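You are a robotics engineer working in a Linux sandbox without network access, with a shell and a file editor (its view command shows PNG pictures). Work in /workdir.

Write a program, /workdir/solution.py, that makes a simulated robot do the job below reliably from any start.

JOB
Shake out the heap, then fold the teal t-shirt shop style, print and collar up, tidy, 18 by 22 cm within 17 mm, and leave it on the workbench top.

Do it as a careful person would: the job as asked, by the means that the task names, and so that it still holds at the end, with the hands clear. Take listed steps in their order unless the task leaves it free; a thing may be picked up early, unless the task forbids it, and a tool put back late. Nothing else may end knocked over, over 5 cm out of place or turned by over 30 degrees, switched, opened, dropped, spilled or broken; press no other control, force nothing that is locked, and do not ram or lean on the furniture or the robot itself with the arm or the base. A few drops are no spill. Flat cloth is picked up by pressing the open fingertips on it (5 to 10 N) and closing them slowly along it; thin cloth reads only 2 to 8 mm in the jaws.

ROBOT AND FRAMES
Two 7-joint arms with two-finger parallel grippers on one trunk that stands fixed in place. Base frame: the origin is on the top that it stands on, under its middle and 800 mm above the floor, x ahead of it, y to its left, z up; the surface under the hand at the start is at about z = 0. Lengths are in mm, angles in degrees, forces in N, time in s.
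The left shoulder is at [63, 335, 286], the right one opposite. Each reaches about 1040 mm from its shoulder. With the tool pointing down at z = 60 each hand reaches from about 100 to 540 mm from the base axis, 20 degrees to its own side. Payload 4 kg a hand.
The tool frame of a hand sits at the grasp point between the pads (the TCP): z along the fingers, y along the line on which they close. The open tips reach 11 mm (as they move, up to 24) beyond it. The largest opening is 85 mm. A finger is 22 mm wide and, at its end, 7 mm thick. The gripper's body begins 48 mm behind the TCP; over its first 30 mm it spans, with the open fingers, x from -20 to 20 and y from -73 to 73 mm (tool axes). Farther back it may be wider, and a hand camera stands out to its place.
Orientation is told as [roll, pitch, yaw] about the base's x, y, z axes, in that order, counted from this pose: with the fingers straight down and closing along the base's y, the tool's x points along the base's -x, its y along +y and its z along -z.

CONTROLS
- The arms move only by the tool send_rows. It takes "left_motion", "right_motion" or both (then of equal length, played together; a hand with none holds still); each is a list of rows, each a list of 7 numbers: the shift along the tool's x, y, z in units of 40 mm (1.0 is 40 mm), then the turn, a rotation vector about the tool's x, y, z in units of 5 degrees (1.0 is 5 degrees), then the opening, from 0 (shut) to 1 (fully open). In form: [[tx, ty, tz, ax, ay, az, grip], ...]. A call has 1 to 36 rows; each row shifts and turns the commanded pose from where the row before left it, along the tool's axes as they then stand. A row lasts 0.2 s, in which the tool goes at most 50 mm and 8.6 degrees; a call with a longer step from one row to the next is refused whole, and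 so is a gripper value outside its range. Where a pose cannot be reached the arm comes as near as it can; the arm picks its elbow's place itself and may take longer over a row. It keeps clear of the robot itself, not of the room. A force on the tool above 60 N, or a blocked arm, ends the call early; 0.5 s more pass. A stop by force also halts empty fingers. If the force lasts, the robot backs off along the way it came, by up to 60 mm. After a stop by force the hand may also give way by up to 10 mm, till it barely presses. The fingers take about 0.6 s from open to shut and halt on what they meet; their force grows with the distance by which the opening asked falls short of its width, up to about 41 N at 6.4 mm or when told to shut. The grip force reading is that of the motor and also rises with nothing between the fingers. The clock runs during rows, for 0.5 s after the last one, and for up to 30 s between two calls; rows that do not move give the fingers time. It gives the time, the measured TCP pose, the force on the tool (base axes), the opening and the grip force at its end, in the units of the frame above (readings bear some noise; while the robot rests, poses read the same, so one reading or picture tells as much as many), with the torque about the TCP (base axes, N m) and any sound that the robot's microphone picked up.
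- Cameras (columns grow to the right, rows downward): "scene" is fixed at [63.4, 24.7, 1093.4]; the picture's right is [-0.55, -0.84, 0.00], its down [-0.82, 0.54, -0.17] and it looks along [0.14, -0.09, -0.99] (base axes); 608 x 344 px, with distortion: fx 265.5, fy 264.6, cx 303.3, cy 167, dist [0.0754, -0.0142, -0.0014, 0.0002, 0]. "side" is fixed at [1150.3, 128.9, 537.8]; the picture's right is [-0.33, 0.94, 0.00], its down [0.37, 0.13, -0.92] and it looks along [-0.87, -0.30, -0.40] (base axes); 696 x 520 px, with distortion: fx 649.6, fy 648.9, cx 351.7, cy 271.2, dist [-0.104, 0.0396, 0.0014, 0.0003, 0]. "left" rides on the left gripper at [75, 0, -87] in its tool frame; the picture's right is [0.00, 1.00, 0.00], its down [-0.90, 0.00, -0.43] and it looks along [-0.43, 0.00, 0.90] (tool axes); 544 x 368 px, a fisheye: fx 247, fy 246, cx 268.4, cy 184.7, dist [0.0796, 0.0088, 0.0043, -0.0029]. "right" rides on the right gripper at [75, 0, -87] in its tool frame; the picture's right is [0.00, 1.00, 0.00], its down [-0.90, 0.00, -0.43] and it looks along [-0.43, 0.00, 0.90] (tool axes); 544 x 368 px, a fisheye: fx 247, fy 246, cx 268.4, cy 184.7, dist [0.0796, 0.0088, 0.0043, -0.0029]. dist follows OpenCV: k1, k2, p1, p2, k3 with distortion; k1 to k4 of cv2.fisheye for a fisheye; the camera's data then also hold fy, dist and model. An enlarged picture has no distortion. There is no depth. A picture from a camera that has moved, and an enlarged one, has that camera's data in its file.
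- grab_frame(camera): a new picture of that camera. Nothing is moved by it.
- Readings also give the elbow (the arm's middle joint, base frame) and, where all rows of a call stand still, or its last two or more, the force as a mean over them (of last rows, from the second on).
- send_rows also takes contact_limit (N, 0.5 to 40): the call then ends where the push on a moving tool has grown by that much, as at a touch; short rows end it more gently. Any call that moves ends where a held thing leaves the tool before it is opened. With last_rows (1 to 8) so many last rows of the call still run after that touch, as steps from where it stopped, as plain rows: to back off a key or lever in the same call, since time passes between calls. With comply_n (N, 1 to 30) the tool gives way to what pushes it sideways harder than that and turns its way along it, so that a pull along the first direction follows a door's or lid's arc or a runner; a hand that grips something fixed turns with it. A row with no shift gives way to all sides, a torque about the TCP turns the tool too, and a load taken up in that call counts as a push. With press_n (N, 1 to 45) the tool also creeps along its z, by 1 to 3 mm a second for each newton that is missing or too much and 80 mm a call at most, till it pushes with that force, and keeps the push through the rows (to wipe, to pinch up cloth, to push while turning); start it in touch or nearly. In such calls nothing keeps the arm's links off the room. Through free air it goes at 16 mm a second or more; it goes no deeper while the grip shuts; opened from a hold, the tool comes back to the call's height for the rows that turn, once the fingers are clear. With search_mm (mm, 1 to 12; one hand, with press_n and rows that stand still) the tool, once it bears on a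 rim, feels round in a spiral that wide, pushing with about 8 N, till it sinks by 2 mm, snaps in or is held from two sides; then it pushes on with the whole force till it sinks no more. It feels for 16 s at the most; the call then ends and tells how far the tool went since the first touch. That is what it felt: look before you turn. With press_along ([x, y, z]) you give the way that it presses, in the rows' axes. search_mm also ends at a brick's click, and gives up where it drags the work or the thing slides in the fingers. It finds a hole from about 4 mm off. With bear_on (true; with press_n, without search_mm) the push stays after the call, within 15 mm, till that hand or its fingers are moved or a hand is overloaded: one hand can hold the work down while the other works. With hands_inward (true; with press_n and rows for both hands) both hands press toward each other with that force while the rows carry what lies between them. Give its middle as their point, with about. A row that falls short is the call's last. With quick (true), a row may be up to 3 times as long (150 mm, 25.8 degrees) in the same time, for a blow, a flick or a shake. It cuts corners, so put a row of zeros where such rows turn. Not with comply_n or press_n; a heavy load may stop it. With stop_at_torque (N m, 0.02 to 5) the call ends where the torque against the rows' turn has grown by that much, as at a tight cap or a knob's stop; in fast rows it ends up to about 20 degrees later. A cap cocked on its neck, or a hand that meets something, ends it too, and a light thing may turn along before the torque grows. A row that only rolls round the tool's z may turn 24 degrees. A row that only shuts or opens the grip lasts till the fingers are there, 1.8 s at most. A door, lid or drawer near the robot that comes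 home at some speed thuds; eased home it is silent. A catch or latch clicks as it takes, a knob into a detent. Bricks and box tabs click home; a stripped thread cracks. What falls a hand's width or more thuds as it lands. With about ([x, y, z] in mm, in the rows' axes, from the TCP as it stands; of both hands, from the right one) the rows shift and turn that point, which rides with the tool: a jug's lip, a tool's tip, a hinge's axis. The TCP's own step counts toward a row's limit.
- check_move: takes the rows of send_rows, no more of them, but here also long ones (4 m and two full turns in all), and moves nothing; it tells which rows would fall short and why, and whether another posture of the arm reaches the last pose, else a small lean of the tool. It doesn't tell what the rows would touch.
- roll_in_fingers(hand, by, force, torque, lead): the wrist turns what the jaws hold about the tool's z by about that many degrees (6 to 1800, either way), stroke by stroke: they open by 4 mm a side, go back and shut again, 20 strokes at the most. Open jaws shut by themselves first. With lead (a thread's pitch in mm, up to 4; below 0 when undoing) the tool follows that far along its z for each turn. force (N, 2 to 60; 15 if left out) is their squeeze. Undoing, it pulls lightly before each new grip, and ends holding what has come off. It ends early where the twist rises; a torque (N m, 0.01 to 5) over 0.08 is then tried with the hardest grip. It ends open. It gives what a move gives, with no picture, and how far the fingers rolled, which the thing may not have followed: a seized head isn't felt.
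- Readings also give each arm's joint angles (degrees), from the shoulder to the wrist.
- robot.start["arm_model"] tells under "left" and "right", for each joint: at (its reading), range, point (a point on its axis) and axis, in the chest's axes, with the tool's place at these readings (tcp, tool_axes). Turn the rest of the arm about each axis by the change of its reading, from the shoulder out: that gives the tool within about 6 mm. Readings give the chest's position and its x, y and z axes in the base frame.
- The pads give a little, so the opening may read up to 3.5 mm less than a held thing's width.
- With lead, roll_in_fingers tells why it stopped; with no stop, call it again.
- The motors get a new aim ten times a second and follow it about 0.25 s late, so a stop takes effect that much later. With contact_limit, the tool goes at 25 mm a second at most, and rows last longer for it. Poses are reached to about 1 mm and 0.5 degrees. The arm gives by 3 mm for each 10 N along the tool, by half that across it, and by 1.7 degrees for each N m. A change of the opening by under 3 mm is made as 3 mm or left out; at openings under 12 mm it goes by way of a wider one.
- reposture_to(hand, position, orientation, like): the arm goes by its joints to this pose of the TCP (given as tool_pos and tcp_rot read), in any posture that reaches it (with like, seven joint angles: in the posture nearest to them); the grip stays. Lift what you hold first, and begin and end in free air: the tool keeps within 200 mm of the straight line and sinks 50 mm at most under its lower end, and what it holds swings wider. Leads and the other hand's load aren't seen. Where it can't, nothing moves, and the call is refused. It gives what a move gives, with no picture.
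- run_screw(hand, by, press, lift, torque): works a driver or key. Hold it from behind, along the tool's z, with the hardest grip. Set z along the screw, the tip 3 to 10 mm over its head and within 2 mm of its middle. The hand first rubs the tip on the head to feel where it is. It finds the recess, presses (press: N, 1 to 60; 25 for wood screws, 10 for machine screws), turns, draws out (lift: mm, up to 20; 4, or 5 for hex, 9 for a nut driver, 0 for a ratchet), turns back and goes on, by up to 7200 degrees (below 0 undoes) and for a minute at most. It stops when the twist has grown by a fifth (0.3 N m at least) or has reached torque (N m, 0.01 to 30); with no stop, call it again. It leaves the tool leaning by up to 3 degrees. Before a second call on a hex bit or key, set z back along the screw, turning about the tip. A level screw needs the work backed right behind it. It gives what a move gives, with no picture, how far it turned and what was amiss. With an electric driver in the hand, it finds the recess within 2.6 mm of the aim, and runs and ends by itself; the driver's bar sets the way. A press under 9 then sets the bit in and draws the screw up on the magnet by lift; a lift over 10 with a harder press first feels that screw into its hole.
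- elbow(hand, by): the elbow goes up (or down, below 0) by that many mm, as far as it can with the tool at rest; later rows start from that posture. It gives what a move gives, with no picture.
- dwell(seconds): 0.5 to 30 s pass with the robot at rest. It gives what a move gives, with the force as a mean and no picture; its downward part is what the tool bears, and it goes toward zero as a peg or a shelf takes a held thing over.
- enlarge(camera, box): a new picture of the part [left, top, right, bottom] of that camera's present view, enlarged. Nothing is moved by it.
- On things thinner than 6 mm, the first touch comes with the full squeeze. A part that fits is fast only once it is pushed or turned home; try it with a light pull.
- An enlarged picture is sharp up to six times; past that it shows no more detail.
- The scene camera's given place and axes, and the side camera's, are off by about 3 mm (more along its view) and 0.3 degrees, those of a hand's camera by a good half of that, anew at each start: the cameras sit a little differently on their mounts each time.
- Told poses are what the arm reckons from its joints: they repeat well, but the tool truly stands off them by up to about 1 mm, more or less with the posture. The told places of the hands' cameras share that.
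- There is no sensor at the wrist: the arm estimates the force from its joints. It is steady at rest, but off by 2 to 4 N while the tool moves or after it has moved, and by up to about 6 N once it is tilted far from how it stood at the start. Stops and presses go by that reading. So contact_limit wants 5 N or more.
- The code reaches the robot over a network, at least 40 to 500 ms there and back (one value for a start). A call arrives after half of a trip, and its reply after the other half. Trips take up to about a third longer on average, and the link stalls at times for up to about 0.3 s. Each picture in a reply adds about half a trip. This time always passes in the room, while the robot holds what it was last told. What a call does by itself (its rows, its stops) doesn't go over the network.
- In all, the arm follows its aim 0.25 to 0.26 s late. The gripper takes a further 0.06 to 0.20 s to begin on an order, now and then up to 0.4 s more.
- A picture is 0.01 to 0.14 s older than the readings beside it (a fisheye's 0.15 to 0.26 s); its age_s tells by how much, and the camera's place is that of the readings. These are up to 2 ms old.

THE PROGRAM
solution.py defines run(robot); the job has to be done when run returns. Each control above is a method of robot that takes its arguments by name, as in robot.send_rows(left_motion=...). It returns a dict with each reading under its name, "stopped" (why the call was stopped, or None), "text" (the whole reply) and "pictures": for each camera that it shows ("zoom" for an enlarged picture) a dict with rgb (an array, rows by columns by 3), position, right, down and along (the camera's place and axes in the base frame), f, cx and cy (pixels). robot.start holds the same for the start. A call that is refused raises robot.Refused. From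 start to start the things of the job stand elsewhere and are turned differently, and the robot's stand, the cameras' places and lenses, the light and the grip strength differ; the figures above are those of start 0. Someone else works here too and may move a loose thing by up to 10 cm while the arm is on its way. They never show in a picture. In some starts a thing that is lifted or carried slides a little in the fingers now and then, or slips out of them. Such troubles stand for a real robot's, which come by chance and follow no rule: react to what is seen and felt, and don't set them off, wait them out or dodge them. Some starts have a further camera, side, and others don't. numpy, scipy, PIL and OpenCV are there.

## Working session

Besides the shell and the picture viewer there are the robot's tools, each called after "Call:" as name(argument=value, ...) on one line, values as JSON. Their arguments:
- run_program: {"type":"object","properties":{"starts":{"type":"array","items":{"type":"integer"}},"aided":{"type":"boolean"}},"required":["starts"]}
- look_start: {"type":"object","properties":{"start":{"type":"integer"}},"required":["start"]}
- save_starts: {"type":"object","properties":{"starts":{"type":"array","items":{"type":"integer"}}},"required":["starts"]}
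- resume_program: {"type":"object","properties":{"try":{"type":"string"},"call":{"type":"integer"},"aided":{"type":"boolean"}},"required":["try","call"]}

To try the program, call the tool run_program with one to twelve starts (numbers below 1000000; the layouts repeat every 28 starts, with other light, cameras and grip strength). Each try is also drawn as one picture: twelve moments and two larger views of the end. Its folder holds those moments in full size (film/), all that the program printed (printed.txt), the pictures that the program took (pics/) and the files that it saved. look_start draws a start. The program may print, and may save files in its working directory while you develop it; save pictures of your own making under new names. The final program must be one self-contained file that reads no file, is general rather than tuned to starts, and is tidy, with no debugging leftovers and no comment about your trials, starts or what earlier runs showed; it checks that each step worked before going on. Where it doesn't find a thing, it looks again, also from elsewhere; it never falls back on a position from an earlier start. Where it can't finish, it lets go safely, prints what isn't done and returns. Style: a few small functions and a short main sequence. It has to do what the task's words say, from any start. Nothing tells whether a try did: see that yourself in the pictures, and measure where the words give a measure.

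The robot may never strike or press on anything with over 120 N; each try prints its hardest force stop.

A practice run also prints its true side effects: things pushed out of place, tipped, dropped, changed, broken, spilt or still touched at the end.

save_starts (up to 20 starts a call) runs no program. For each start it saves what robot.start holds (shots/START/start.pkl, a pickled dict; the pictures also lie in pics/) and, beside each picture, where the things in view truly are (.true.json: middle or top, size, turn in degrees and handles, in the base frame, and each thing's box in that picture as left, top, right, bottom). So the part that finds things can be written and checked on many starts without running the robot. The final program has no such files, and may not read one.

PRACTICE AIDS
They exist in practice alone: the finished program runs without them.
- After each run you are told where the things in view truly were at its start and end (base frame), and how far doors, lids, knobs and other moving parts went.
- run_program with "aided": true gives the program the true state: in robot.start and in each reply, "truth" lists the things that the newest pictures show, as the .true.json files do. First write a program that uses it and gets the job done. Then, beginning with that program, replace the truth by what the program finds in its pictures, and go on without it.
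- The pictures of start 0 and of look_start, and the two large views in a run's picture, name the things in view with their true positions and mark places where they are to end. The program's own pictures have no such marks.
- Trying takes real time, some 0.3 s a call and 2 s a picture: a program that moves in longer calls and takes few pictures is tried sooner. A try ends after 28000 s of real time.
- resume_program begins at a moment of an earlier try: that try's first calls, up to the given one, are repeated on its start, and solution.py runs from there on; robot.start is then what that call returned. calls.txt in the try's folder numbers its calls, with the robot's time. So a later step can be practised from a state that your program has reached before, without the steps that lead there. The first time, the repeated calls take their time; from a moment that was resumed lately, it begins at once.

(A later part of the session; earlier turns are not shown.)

```bash
cd /workdir && wc -l dev/*.py && cat dev/build.sh
```

```text
   264 dev/act.py
    63 dev/base.py
    16 dev/close.py
    15 dev/e1.py
    47 dev/e2.py
    85 dev/e3.py
    12 dev/last.py
    63 dev/log.py
    15 dev/m0.py
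    11 dev/m1.py
   121 dev/main.py
   108 dev/mock.py
    13 dev/mont.py
   270 dev/motion.py
   156 dev/motion_old.py
    73 dev/paths.py
   235 dev/plan.py
   129 dev/shirt.py
    16 dev/short.py
    26 dev/sights.py
     5 dev/sub.py
    22 dev/t1.py
     9 dev/t10.py
    27 dev/t11.py
    12 dev/t12.py
    19 dev/t13.py
    11 dev/t14.py
    45 dev/t15.py
    11 dev/t16.py
    17 dev/t17.py
    15 dev/t18.py
    18 dev/t19.py
    18 dev/t2.py
     7 dev/t20.py
    23 dev/t3.py
    18 dev/t4.py
    24 dev/t5.py
    22 dev/t6.py
    28 dev/t7.py
    27 dev/t8.py
    23 dev/t9.py
    13 dev/tools.py
   152 dev/vision.py
     1 dev/x0.py
    17 dev/x1.py
    78 dev/x2.py
    10 dev/x3.py
     3 dev/x4.py
    10 dev/x5.py
    18 dev/x6.py
  2441 total
#!/bin/sh
cd /workdir/dev
if [ "$1" = final ]; then cat motion.py vision.py shirt.py paths.py plan.py act.py main.py | grep -v '^ *note(\|instrument(robot)' > ../solution.py
else cat motion.py vision.py shirt.py paths.py plan.py act.py main.py log.py $1 > ../solution.py; fi
```

```bash
cd /workdir && cat dev/motion.py dev/vision.py
```

```text
"""Shakes out a t-shirt, lays it flat on its print, and folds it shop style.

Lengths are in mm and angles in degrees, in the robot's base frame. A "frame" (x, y, angle)
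places the shirt's own coordinates on the bench: origin at the back of the neck, y toward the collar.
"""
import contextlib

import cv2
import numpy as np
from scipy.optimize import least_squares
from scipy.spatial.transform import Rotation

HANDS = ("left", "right")
UPPER_ARM, FOREARM, WRIST_TO_TIP = 421.0, 314.0, 333.5
TIP = 24.0                # shut fingertips beyond the TCP
OPEN, PINCH = 85.0, 44.0    # the largest opening, and the one that a pinch begins with
DOWN = np.diag([-1.0, 1.0, -1.0])
UP = np.array([0.0, 0.0, 1.0])
MAST = np.array([(0.0, 0, 0), (0, 0, 90), (-141, 0, 1000)])    # the camera's mast


class Trouble(Exception):
    """A step did not work; the shirt is put down and looked at again."""


class Unfinished(Exception):
    """The job cannot be finished."""


# ---------------------------------------------------------------- geometry

def norm(v):
    return np.linalg.norm(v, axis=-1)


def unit(v):
    return np.asarray(v, float) / np.maximum(norm(v), 1e-9)[..., None]


def heading(v):
    return np.degrees(np.arctan2(v[..., 1], v[..., 0]))


def toward(angle):
    return np.stack([np.cos(np.radians(angle)), np.sin(np.radians(angle))], -1)


def across(v):
    return np.stack([-v[..., 1], v[..., 0]], -1)


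def between(a, b):
    return np.degrees(np.arccos(np.clip((unit(a) * unit(b)).sum(-1), -1, 1)))


def wrap(angle, period=360):
    return (angle + period / 2) % period - period / 2


def over(value):
    return np.maximum(value, 0)


def at(xy, z):
    xy = np.asarray(xy, float)[..., :2]
    return np.concatenate([xy, np.broadcast_to(z, xy.shape[:-1])[..., None]], -1)


def gap(point, a, b):
    """Distance, seen from above, of a point from the stretch between a and b."""
    way, offset = b[..., :2] - a[..., :2], point[..., :2] - a[..., :2]
    share = np.clip((offset * way).sum(-1) / ((way * way).sum(-1) + 1e-9), 0, 1)
    return norm(offset - share[..., None] * way)


def apart(a, b):
    """The least distance between two chains of straight links, each given by its joints."""
    def dot(p, q):
        return np.einsum("...i,...i", p, q)

    u, v = np.diff(a, axis=-2)[..., :, None, :], np.diff(b, axis=-2)[..., None, :, :]
    w = a[..., :-1, None, :] - b[..., None, :-1, :]
    uu, vv, uv, uw, vw, s = dot(u, u) + 1e-6, dot(v, v) + 1e-6, dot(u, v), dot(u, w), dot(v, w), 0.5
    for _ in range(3):
        t = np.clip((vw + s * uv) / vv, 0, 1)
        s = np.clip((t * uv - uw) / uu, 0, 1)
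    return np.sqrt(over(dot(w, w) + s * (s * uu + 2 * uw) + t * (t * vv - 2 * vw - 2 * s * uv)).min((-1, -2)))


def place(frame, points):
    """Points given in a frame (or in many frames), in the base frame; a height is kept."""
    points = np.asarray(points, float)
    x_axis = toward(frame[..., None, 2])
    xy = frame[..., None, :2] + points[:, :1] * x_axis + points[:, 1:2] * across(x_axis)
    return at(xy, points[:, 2]) if points.shape[1] == 3 else xy


def within(frame, points):
    """Base-frame points in a frame's own coordinates."""
    return (np.asarray(points)[..., :2] - frame[:2]) @ toward(frame[2] + np.array([0, 90])).T


def along(polygon, spacing):
    """Evenly spaced points on a closed polygon."""
    return np.vstack([np.linspace(a, b, int(np.ceil(norm(b - a) / spacing)), endpoint=False)
                      for a, b in zip(polygon, np.roll(polygon, -1, 0))])


# ---------------------------------------------------------------- arms

def pose(tip, yaw, lean=(0, 0), opening=0):
    """Fingertip place, yaw, the way the fingers lean (degrees, as a level vector), opening."""
    p = np.zeros((*np.broadcast_shapes(np.shape(tip)[:-1], np.shape(yaw), np.shape(lean)[:-1]), 7))
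    p[..., :3], p[..., 3], p[..., 4:6], p[..., 6] = tip, yaw, lean, opening
    return p


def axes_of(p):
    lean = Rotation.from_rotvec([p[5], -p[4], 0], degrees=True)
    return (lean * Rotation.from_euler("z", p[3], degrees=True)).as_matrix() @ DOWN


def finger_axis(lean):
    angle = np.radians(norm(lean))
    return at(unit(lean) * np.sin(angle)[..., None], -np.cos(angle))


def camera_link(p):
    """The hand's camera at a pose, as a link that stands out from the hand."""
    root = p[..., :3] - 111 * finger_axis(p[..., 4:6])
    return np.stack([root, root - at(80 * toward(p[..., 3]), 0)], -2)


def arm_links(shoulder, tip, lean):
    """An elbow-up arm's joints (palm, wrist, elbow, shoulder) and its strain, 0 where the pose is comfortable."""
    axis = finger_axis(lean)
    wrist = tip - WRIST_TO_TIP * axis
    span, ahead = norm(wrist - shoulder), unit(wrist - shoulder)
    forward = np.clip((UPPER_ARM ** 2 + span ** 2 - FOREARM ** 2) / (2 * span), -UPPER_ARM, UPPER_ARM)
    upward = np.sqrt(UPPER_ARM ** 2 - forward ** 2)
    elbow = shoulder + ahead * forward[..., None] + unit(UP - ahead[..., 2:] * ahead) * upward[..., None]
    outward = unit((tip - shoulder)[..., :2])
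    elbow_out, wrist_out = (((joint - shoulder)[..., :2] * outward).sum(-1) for joint in (elbow, wrist))
    links = np.stack(np.broadcast_arrays(tip - 90 * axis, wrist, elbow, shoulder), -2)
    return links, (over(span - 712) + over(275 - span) + over(200 - wrist_out) + over(35 - elbow_out)
                   + 5 * over(between(wrist - elbow, axis) - 109) + over(105 - apart(links, MAST)))


class Arms:
    def __init__(self, robot):
        self.robot = robot
        self.reading = dict(robot.start)
        model = robot.start["arm_model"]
        self.shoulder = {h: at(model[h]["point"][0], 0) + robot.start["chest position"] for h in HANDS}
        self.base_sign = {h: np.sign(model[h]["axis"][0][2]) for h in HANDS}
        self.wrist_sign = {h: np.sign(np.dot(model[h]["axis"][6], model[h]["tool_axes"][2])) for h in HANDS}
        self.opening = {h: min(self.width(h), OPEN) for h in HANDS}

    def width(self, hand):
        return self.reading[hand + "_gripper_width"]

    def holds(self, hand):
        return self.opening[hand] < 10 and self.width(hand) > 1.2

    def tool(self, hand):
        turn = Rotation.from_euler("xyz", self.reading[hand + "_tcp_rot"], degrees=True)
        return np.array(self.reading[hand + "_tool_pos"], float), turn.as_matrix() @ DOWN

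    def wrist(self, hand):
        tcp, axes = self.tool(hand)
        return tcp - (WRIST_TO_TIP - TIP) * axes[:, 2]

    def bearing(self, hand, xy):
        return heading(np.asarray(xy)[..., :2] - self.shoulder[hand][:2])

    def now(self, hand):
        tcp, axes = self.tool(hand)
        lean = unit(axes[:2, 2]) * between(axes[:, 2], -UP)
        upright = Rotation.from_rotvec([-lean[1], lean[0], 0], degrees=True).as_matrix() @ axes
        by_joint = self.bearing(hand, tcp) + 180 - self.wrist_sign[hand] * self.reading[hand + "_joint angles"][6]
        yaw = by_joint + wrap(heading(-upright[:, 0]) - by_joint)
        return pose(tcp + TIP * axes[:, 2], yaw, lean, self.opening[hand])

    def bodies(self):
        """The robot and its mast as spheres (x, y, z, radius)."""
        links = [((0, 0, 0), (0, 0, 45), 52), ((35, 0, 90), (-75, 0, 90), 34), (*MAST[1:], 24)]
        for hand in HANDS:
            shoulder, elbow, wrist = self.shoulder[hand], self.reading[hand + "_elbow"], self.wrist(hand)
            links += [(at(shoulder, 0), shoulder, 56), (shoulder, elbow, 66), (elbow, wrist, 66),
                      (wrist, self.tool(hand)[0], 72)]
        return np.array([[*p, radius] for a, b, radius in links for p in np.linspace(a, b, 24)])

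    def reach(self, hand, tip, yaw=None, lean=(0, 0), opening=None):
        """The pose at a tip, leaning as near to the wish as the arm's reach allows."""
        tip, extra = np.asarray(tip, float), np.arange(-45, 71, 2.5)
        leans = np.asarray(lean) + extra[:, None] * toward(self.bearing(hand, tip))
        cost = 10 * arm_links(self.shoulder[hand], tip, leans)[1] + np.abs(extra)
        cost += 100 * over(norm(leans) - 38 - tip[2] / 4)
        middle = self.bearing(hand, tip) + 180
        yaw = np.clip(self.now(hand)[3] if yaw is None else yaw, middle - 155, middle + 155)
        return pose(tip, yaw, leans[np.argmin(cost)], self.opening[hand] if opening is None else opening)

    def send(self, rows, **options):
        self.reading.update(self.robot.send_rows(**{h + "_motion": r for h, r in rows.items()}, **options))
        return self.reading["stopped"]

    def rows(self, hand, poses):
        tcp, axes = self.tool(hand)
        rows = []
        for p in poses:
            new_axes = axes_of(p)
            new_tcp = p[:3] - TIP * new_axes[:, 2]
            turn = Rotation.from_matrix(axes.T @ new_axes).as_rotvec(degrees=True)
            rows.append([*(axes.T @ (new_tcp - tcp) / 40), *(turn / 5), p[6] / OPEN])
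            tcp, axes = new_tcp, new_axes
        return np.array(rows).tolist()

    def follow(self, ways, step=44.0, **options):
        """Takes each hand through its list of poses, all hands in time with each other."""
        ways = {h: np.array([self.now(h), *way]) for h, way in ways.items()}
        legs = np.diff(list(ways.values()), axis=1)
        counts = np.maximum(norm(legs[..., :3]) / step, norm(legs[..., 3:6]) / 7).max(0).astype(int) + 1
        paths = {h: np.vstack([np.linspace(way[i], way[i + 1], count + 1)[1:] for i, count in enumerate(counts)])
                 for h, way in ways.items()}
        bearings = [self.bearing(h, path[:, :3] - WRIST_TO_TIP * finger_axis(path[:, 4:6])) for h, path in paths.items()]
        sweeps = np.append(0, np.abs(wrap(np.diff(bearings))).max(0, initial=0))
        shares = np.cumsum(np.maximum(sweeps / 40, 1 / 35))    # the elbows lag in a sweep, so long ones are split
        calls = np.ceil(shares / shares[-1] * np.ceil(shares[-1]) - 1e-6)
        for call in np.unique(calls):
            if sweeps[calls == call].sum() > 12:
                self.raise_elbows()
            parts = {h: path[calls == call] for h, path in paths.items()}
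            self.opening.update({h: part[-1][6] for h, part in parts.items()})
            stopped = self.send({h: self.rows(h, part) for h, part in parts.items()}, **options)
            if stopped and "contact_limit" in options:
                return True
            if stopped or any(norm(self.now(h)[:3] - part[-1][:3]) > 30 for h, part in parts.items()):
                raise Trouble(stopped or "a hand fell short of its aim")
        return False

    def raise_elbows(self):
        for hand in HANDS:
            sideways = across(toward(self.bearing(hand, self.wrist(hand))))
            if abs((self.reading[hand + "_elbow"] - self.shoulder[hand])[:2] @ sideways) > 70:
                self.reading.update(self.robot.elbow(hand=hand, by=200))

    def swing(self, hand, p):
        """Takes an empty hand to a pose by its joints, elbow up. Tells whether it got there."""
        shoulder, axes = self.shoulder[hand], axes_of(p)
        _, wrist, elbow, _ = arm_links(shoulder, p[:3], p[4:6])[0]
        bearing = self.bearing(hand, wrist)
        like = [self.base_sign[hand] * bearing, between(elbow - shoulder, UP), 0,
                between(elbow - shoulder, wrist - elbow), 0, between(wrist - elbow, axes[:, 2]),
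                self.wrist_sign[hand] * wrap(bearing + 180 - p[3])]
        try:
            self.reading.update(self.robot.reposture_to(
                hand=hand, position=(p[:3] - TIP * axes[:, 2]).tolist(), like=np.array(like).tolist(),
                orientation=Rotation.from_matrix(axes @ DOWN).as_euler("xyz", degrees=True).tolist()))
        except self.robot.Refused:
            return False
        return norm(self.now(hand)[:3] - p[:3]) < 30

    def circle(self, hand, goal):
        """Takes an empty hand to a pose on a way round its own base."""
        shoulder, ends = self.shoulder[hand][:2], np.array([self.now(hand), goal])
        way = np.linspace(*ends, 5)
        way[:, :2] = shoulder + (np.linspace(*norm(ends[:, :2] - shoulder), 5)[:, None]
                                 * toward(np.linspace(*self.bearing(hand, ends), 5)))
        for p in way[1:]:
            self.follow({hand: [self.reach(hand, p[:3], p[3], p[4:6])]})


# ---------------------------------------------------------------- pictures

def project(picture, points):
    """Pixels of base-frame points in a picture; -1 for points that it cannot show."""
    local = (points - picture["position"]) @ np.array([picture["right"], picture["down"], picture["along"]]).T
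    depth = np.maximum(local[..., 2], 1e-6)
    x, y = local[..., 0] / depth, local[..., 1] / depth
    r2 = x * x + y * y
    k = picture.get("dist")
    if picture.get("model") == "fisheye":
        angle = np.arctan(np.sqrt(r2))
        scale = angle * np.polyval([*k[3::-1], 1], angle ** 2) / np.sqrt(r2 + 1e-12)
        x, y = x * scale, y * scale
    elif k is not None:
        scale = np.polyval([k[4], k[1], k[0], 1], r2)
        x, y = (x * scale + 2 * k[2] * x * y + k[3] * (r2 + 2 * x * x),
                y * scale + k[2] * (r2 + 2 * y * y) + 2 * k[3] * x * y)
    pixels = np.stack([picture["cx"] + picture["f"] * x, picture["cy"] + picture.get("fy", picture["f"]) * y], -1)
    return np.where((r2 < 3.0)[..., None], pixels, -1)


class Grid:
    """A square of the bench plane as an image: columns along x, rows along y."""

    def __init__(self, middle, size, cell):
        self.origin, self.cell, self.count = np.asarray(middle[:2], float) - size / 2, cell, int(size / cell)
        self.xy = self.place(np.stack(np.meshgrid(np.arange(self.count), np.arange(self.count)), -1))

    def place(self, cells):
        return self.origin + cells * self.cell

    def cells(self, xy):
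        return (np.asarray(xy)[..., :2] - self.origin) / self.cell

    def read(self, image, xy):
        cells = np.clip(np.rint(self.cells(xy)).astype(int), 0, self.count - 1)
        return image[cells[..., 1], cells[..., 0]]

    def warp(self, picture, image, height=0.0):
        pixels = project(picture, at(self.xy, height)).astype(np.float32)
        return cv2.remap(image, pixels, None, cv2.INTER_LINEAR)


def grow(mask, cells):
    """Dilates a mask, or erodes it where cells is below zero."""
    disc = cv2.getStructuringElement(cv2.MORPH_ELLIPSE, (2 * abs(cells) + 1,) * 2)
    return (cv2.dilate if cells > 0 else cv2.erode)(mask.astype(np.uint8), disc) > 0


def largest_part(mask):
    """The largest connected part of a mask, with its holes filled."""
    contours = cv2.findContours(mask.astype(np.uint8), cv2.RETR_EXTERNAL, cv2.CHAIN_APPROX_NONE)[0]
    part = np.zeros(mask.shape, np.uint8)
    if contours:
        cv2.drawContours(part, [max(contours, key=cv2.contourArea)], -1, 1, -1)
    return part > 0


def convex(mask):
    hull = np.zeros(mask.shape, np.uint8)
    if mask.any():
        cv2.fillConvexPoly(hull, cv2.convexHull(cv2.findNonZero(mask.astype(np.uint8))), 1)
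    return hull > 0


def depth_in(mask):
    """Distance in cells from a mask's edge: above zero inside it, below zero outside."""
    inside, outside = (cv2.distanceTransform(m.astype(np.uint8), cv2.DIST_L2, 5) for m in (mask, ~mask))
    return np.where(mask, inside - 0.5, 0.5 - outside)


def is_teal(rgb):
    red, green, blue = np.moveaxis(rgb.astype(np.float32), -1, 0)
    return (green - red > 0.12 * (green + red) + 4) & (np.abs(green - blue) < 0.14 * (green + blue) + 2)


def clear_pixels(picture, bodies):
    """Where a picture shows the room, not the robot (given as spheres) or the lens's rim."""
    rows, columns = picture["rgb"].shape[:2]
    clear = np.zeros((rows, columns), np.uint8)
    clear[2:-2, 2:-2] = 1
    depths = (bodies[:, :3] - picture["position"]) @ picture["along"]
    for (column, row), depth, radius in zip(project(picture, bodies[:, :3]), depths, bodies[:, 3]):
        if depth > 130 and (column, row) != (-1, -1):
            cv2.circle(clear, (int(column), int(row)), int(picture["f"] * radius / depth), 0, -1)
    if picture.get("model") == "fisheye":
        row, column = np.mgrid[:rows, :columns]
        right, down = (column - picture["cx"]) / picture["f"], (row - picture["cy"]) / picture["f"]
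        fingers = (down > 0.1) & ((np.abs(right) > 0.28) | (down > 0.52))
        clear[fingers | (np.hypot(right, down) > 1.15)] = 0
    return clear


class View:
    """Some pictures of the same moment, and the robot's body as it stood then."""

    def __init__(self, pictures, bodies):
        self.pictures = [(p, clear_pixels(p, bodies)) for p in pictures]

    def layers(self, grid, height=0.0):
        """Each picture on a grid: its colours, where they count, and whether a hand's camera took it."""
        for picture, clear in self.pictures:
            yield (grid.warp(picture, picture["rgb"], height), grid.warp(picture, clear, height) > 0,
                   picture.get("model") == "fisheye")


class Bench:
    """The map of the bench: how far a place is from any obstacle (room) and from the top's rim (inland).

    Every picture votes on each cell that it shows.
    """

    def __init__(self):
        self.grid = Grid((200, 0), 2400, 6)
        self.votes = np.zeros((self.grid.count,) * 2)
        self.room = self.inland = np.full(self.votes.shape, -100.0)

    def find_cloth(self, view):
        """The middle of the largest teal patch, or None."""
        teal = np.any([is_teal(rgb) for rgb, _, _ in view.layers(self.grid, 20)], 0)
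        patch = largest_part(grow(grow(teal, -2), 2))
        return self.grid.xy[patch].mean(0) if patch.sum() * self.grid.cell ** 2 > 8000 else None

    def add(self, view, cloth_middle):
        for rgb, seen, close in view.layers(self.grid):
            cloth = largest_part(is_teal(rgb) & (norm(self.grid.xy - cloth_middle) < 330))
            colour = np.log(cv2.GaussianBlur(rgb.astype(np.float32), (0, 0), 0.8) + 8)
            light, tint = colour.mean(-1), colour - colour.mean(-1, keepdims=True)
            slope = np.hypot(*(cv2.Sobel(light, -1, *d) for d in ((1, 0), (0, 1)))) / 8
            seen, cloth = grow(seen, -2), grow(cloth, 3)
            smooth = seen & (slope < 0.025) & ~cloth
            seeds = smooth & (self.room > 40 if self.room.max() > 40 else grow(cloth, 10))
            if seeds.sum() < 150:
                continue
            alike = (norm(tint - np.median(tint[seeds], 0)) < 0.08) & (np.abs(light - np.median(light[seeds])) < 0.42)
            labels = cv2.connectedComponents(grow(grow(smooth & alike, -2), 2).astype(np.uint8), connectivity=4)[1]
            roots = np.bincount(labels[seeds], minlength=labels.max() + 1)
            roots[0] = 0
            bare = grow((roots > 0.3 * roots.max())[labels], 1)
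            self.votes += np.where(bare, 1, np.where(cloth, 0.2, -0.45) * seen) * (1 if close else 0.3)
            self.votes = np.clip(self.votes, -2, 2)
            top = grow(grow(self.votes > 0, 3), -3)
            hull = convex(largest_part(top))
            self.room, self.inland = depth_in(top & hull) * self.grid.cell, depth_in(hull) * self.grid.cell

    def room_at(self, xy):
        return self.grid.read(self.room, xy)

    def inland_at(self, xy):
        return self.grid.read(self.inland, xy)
```

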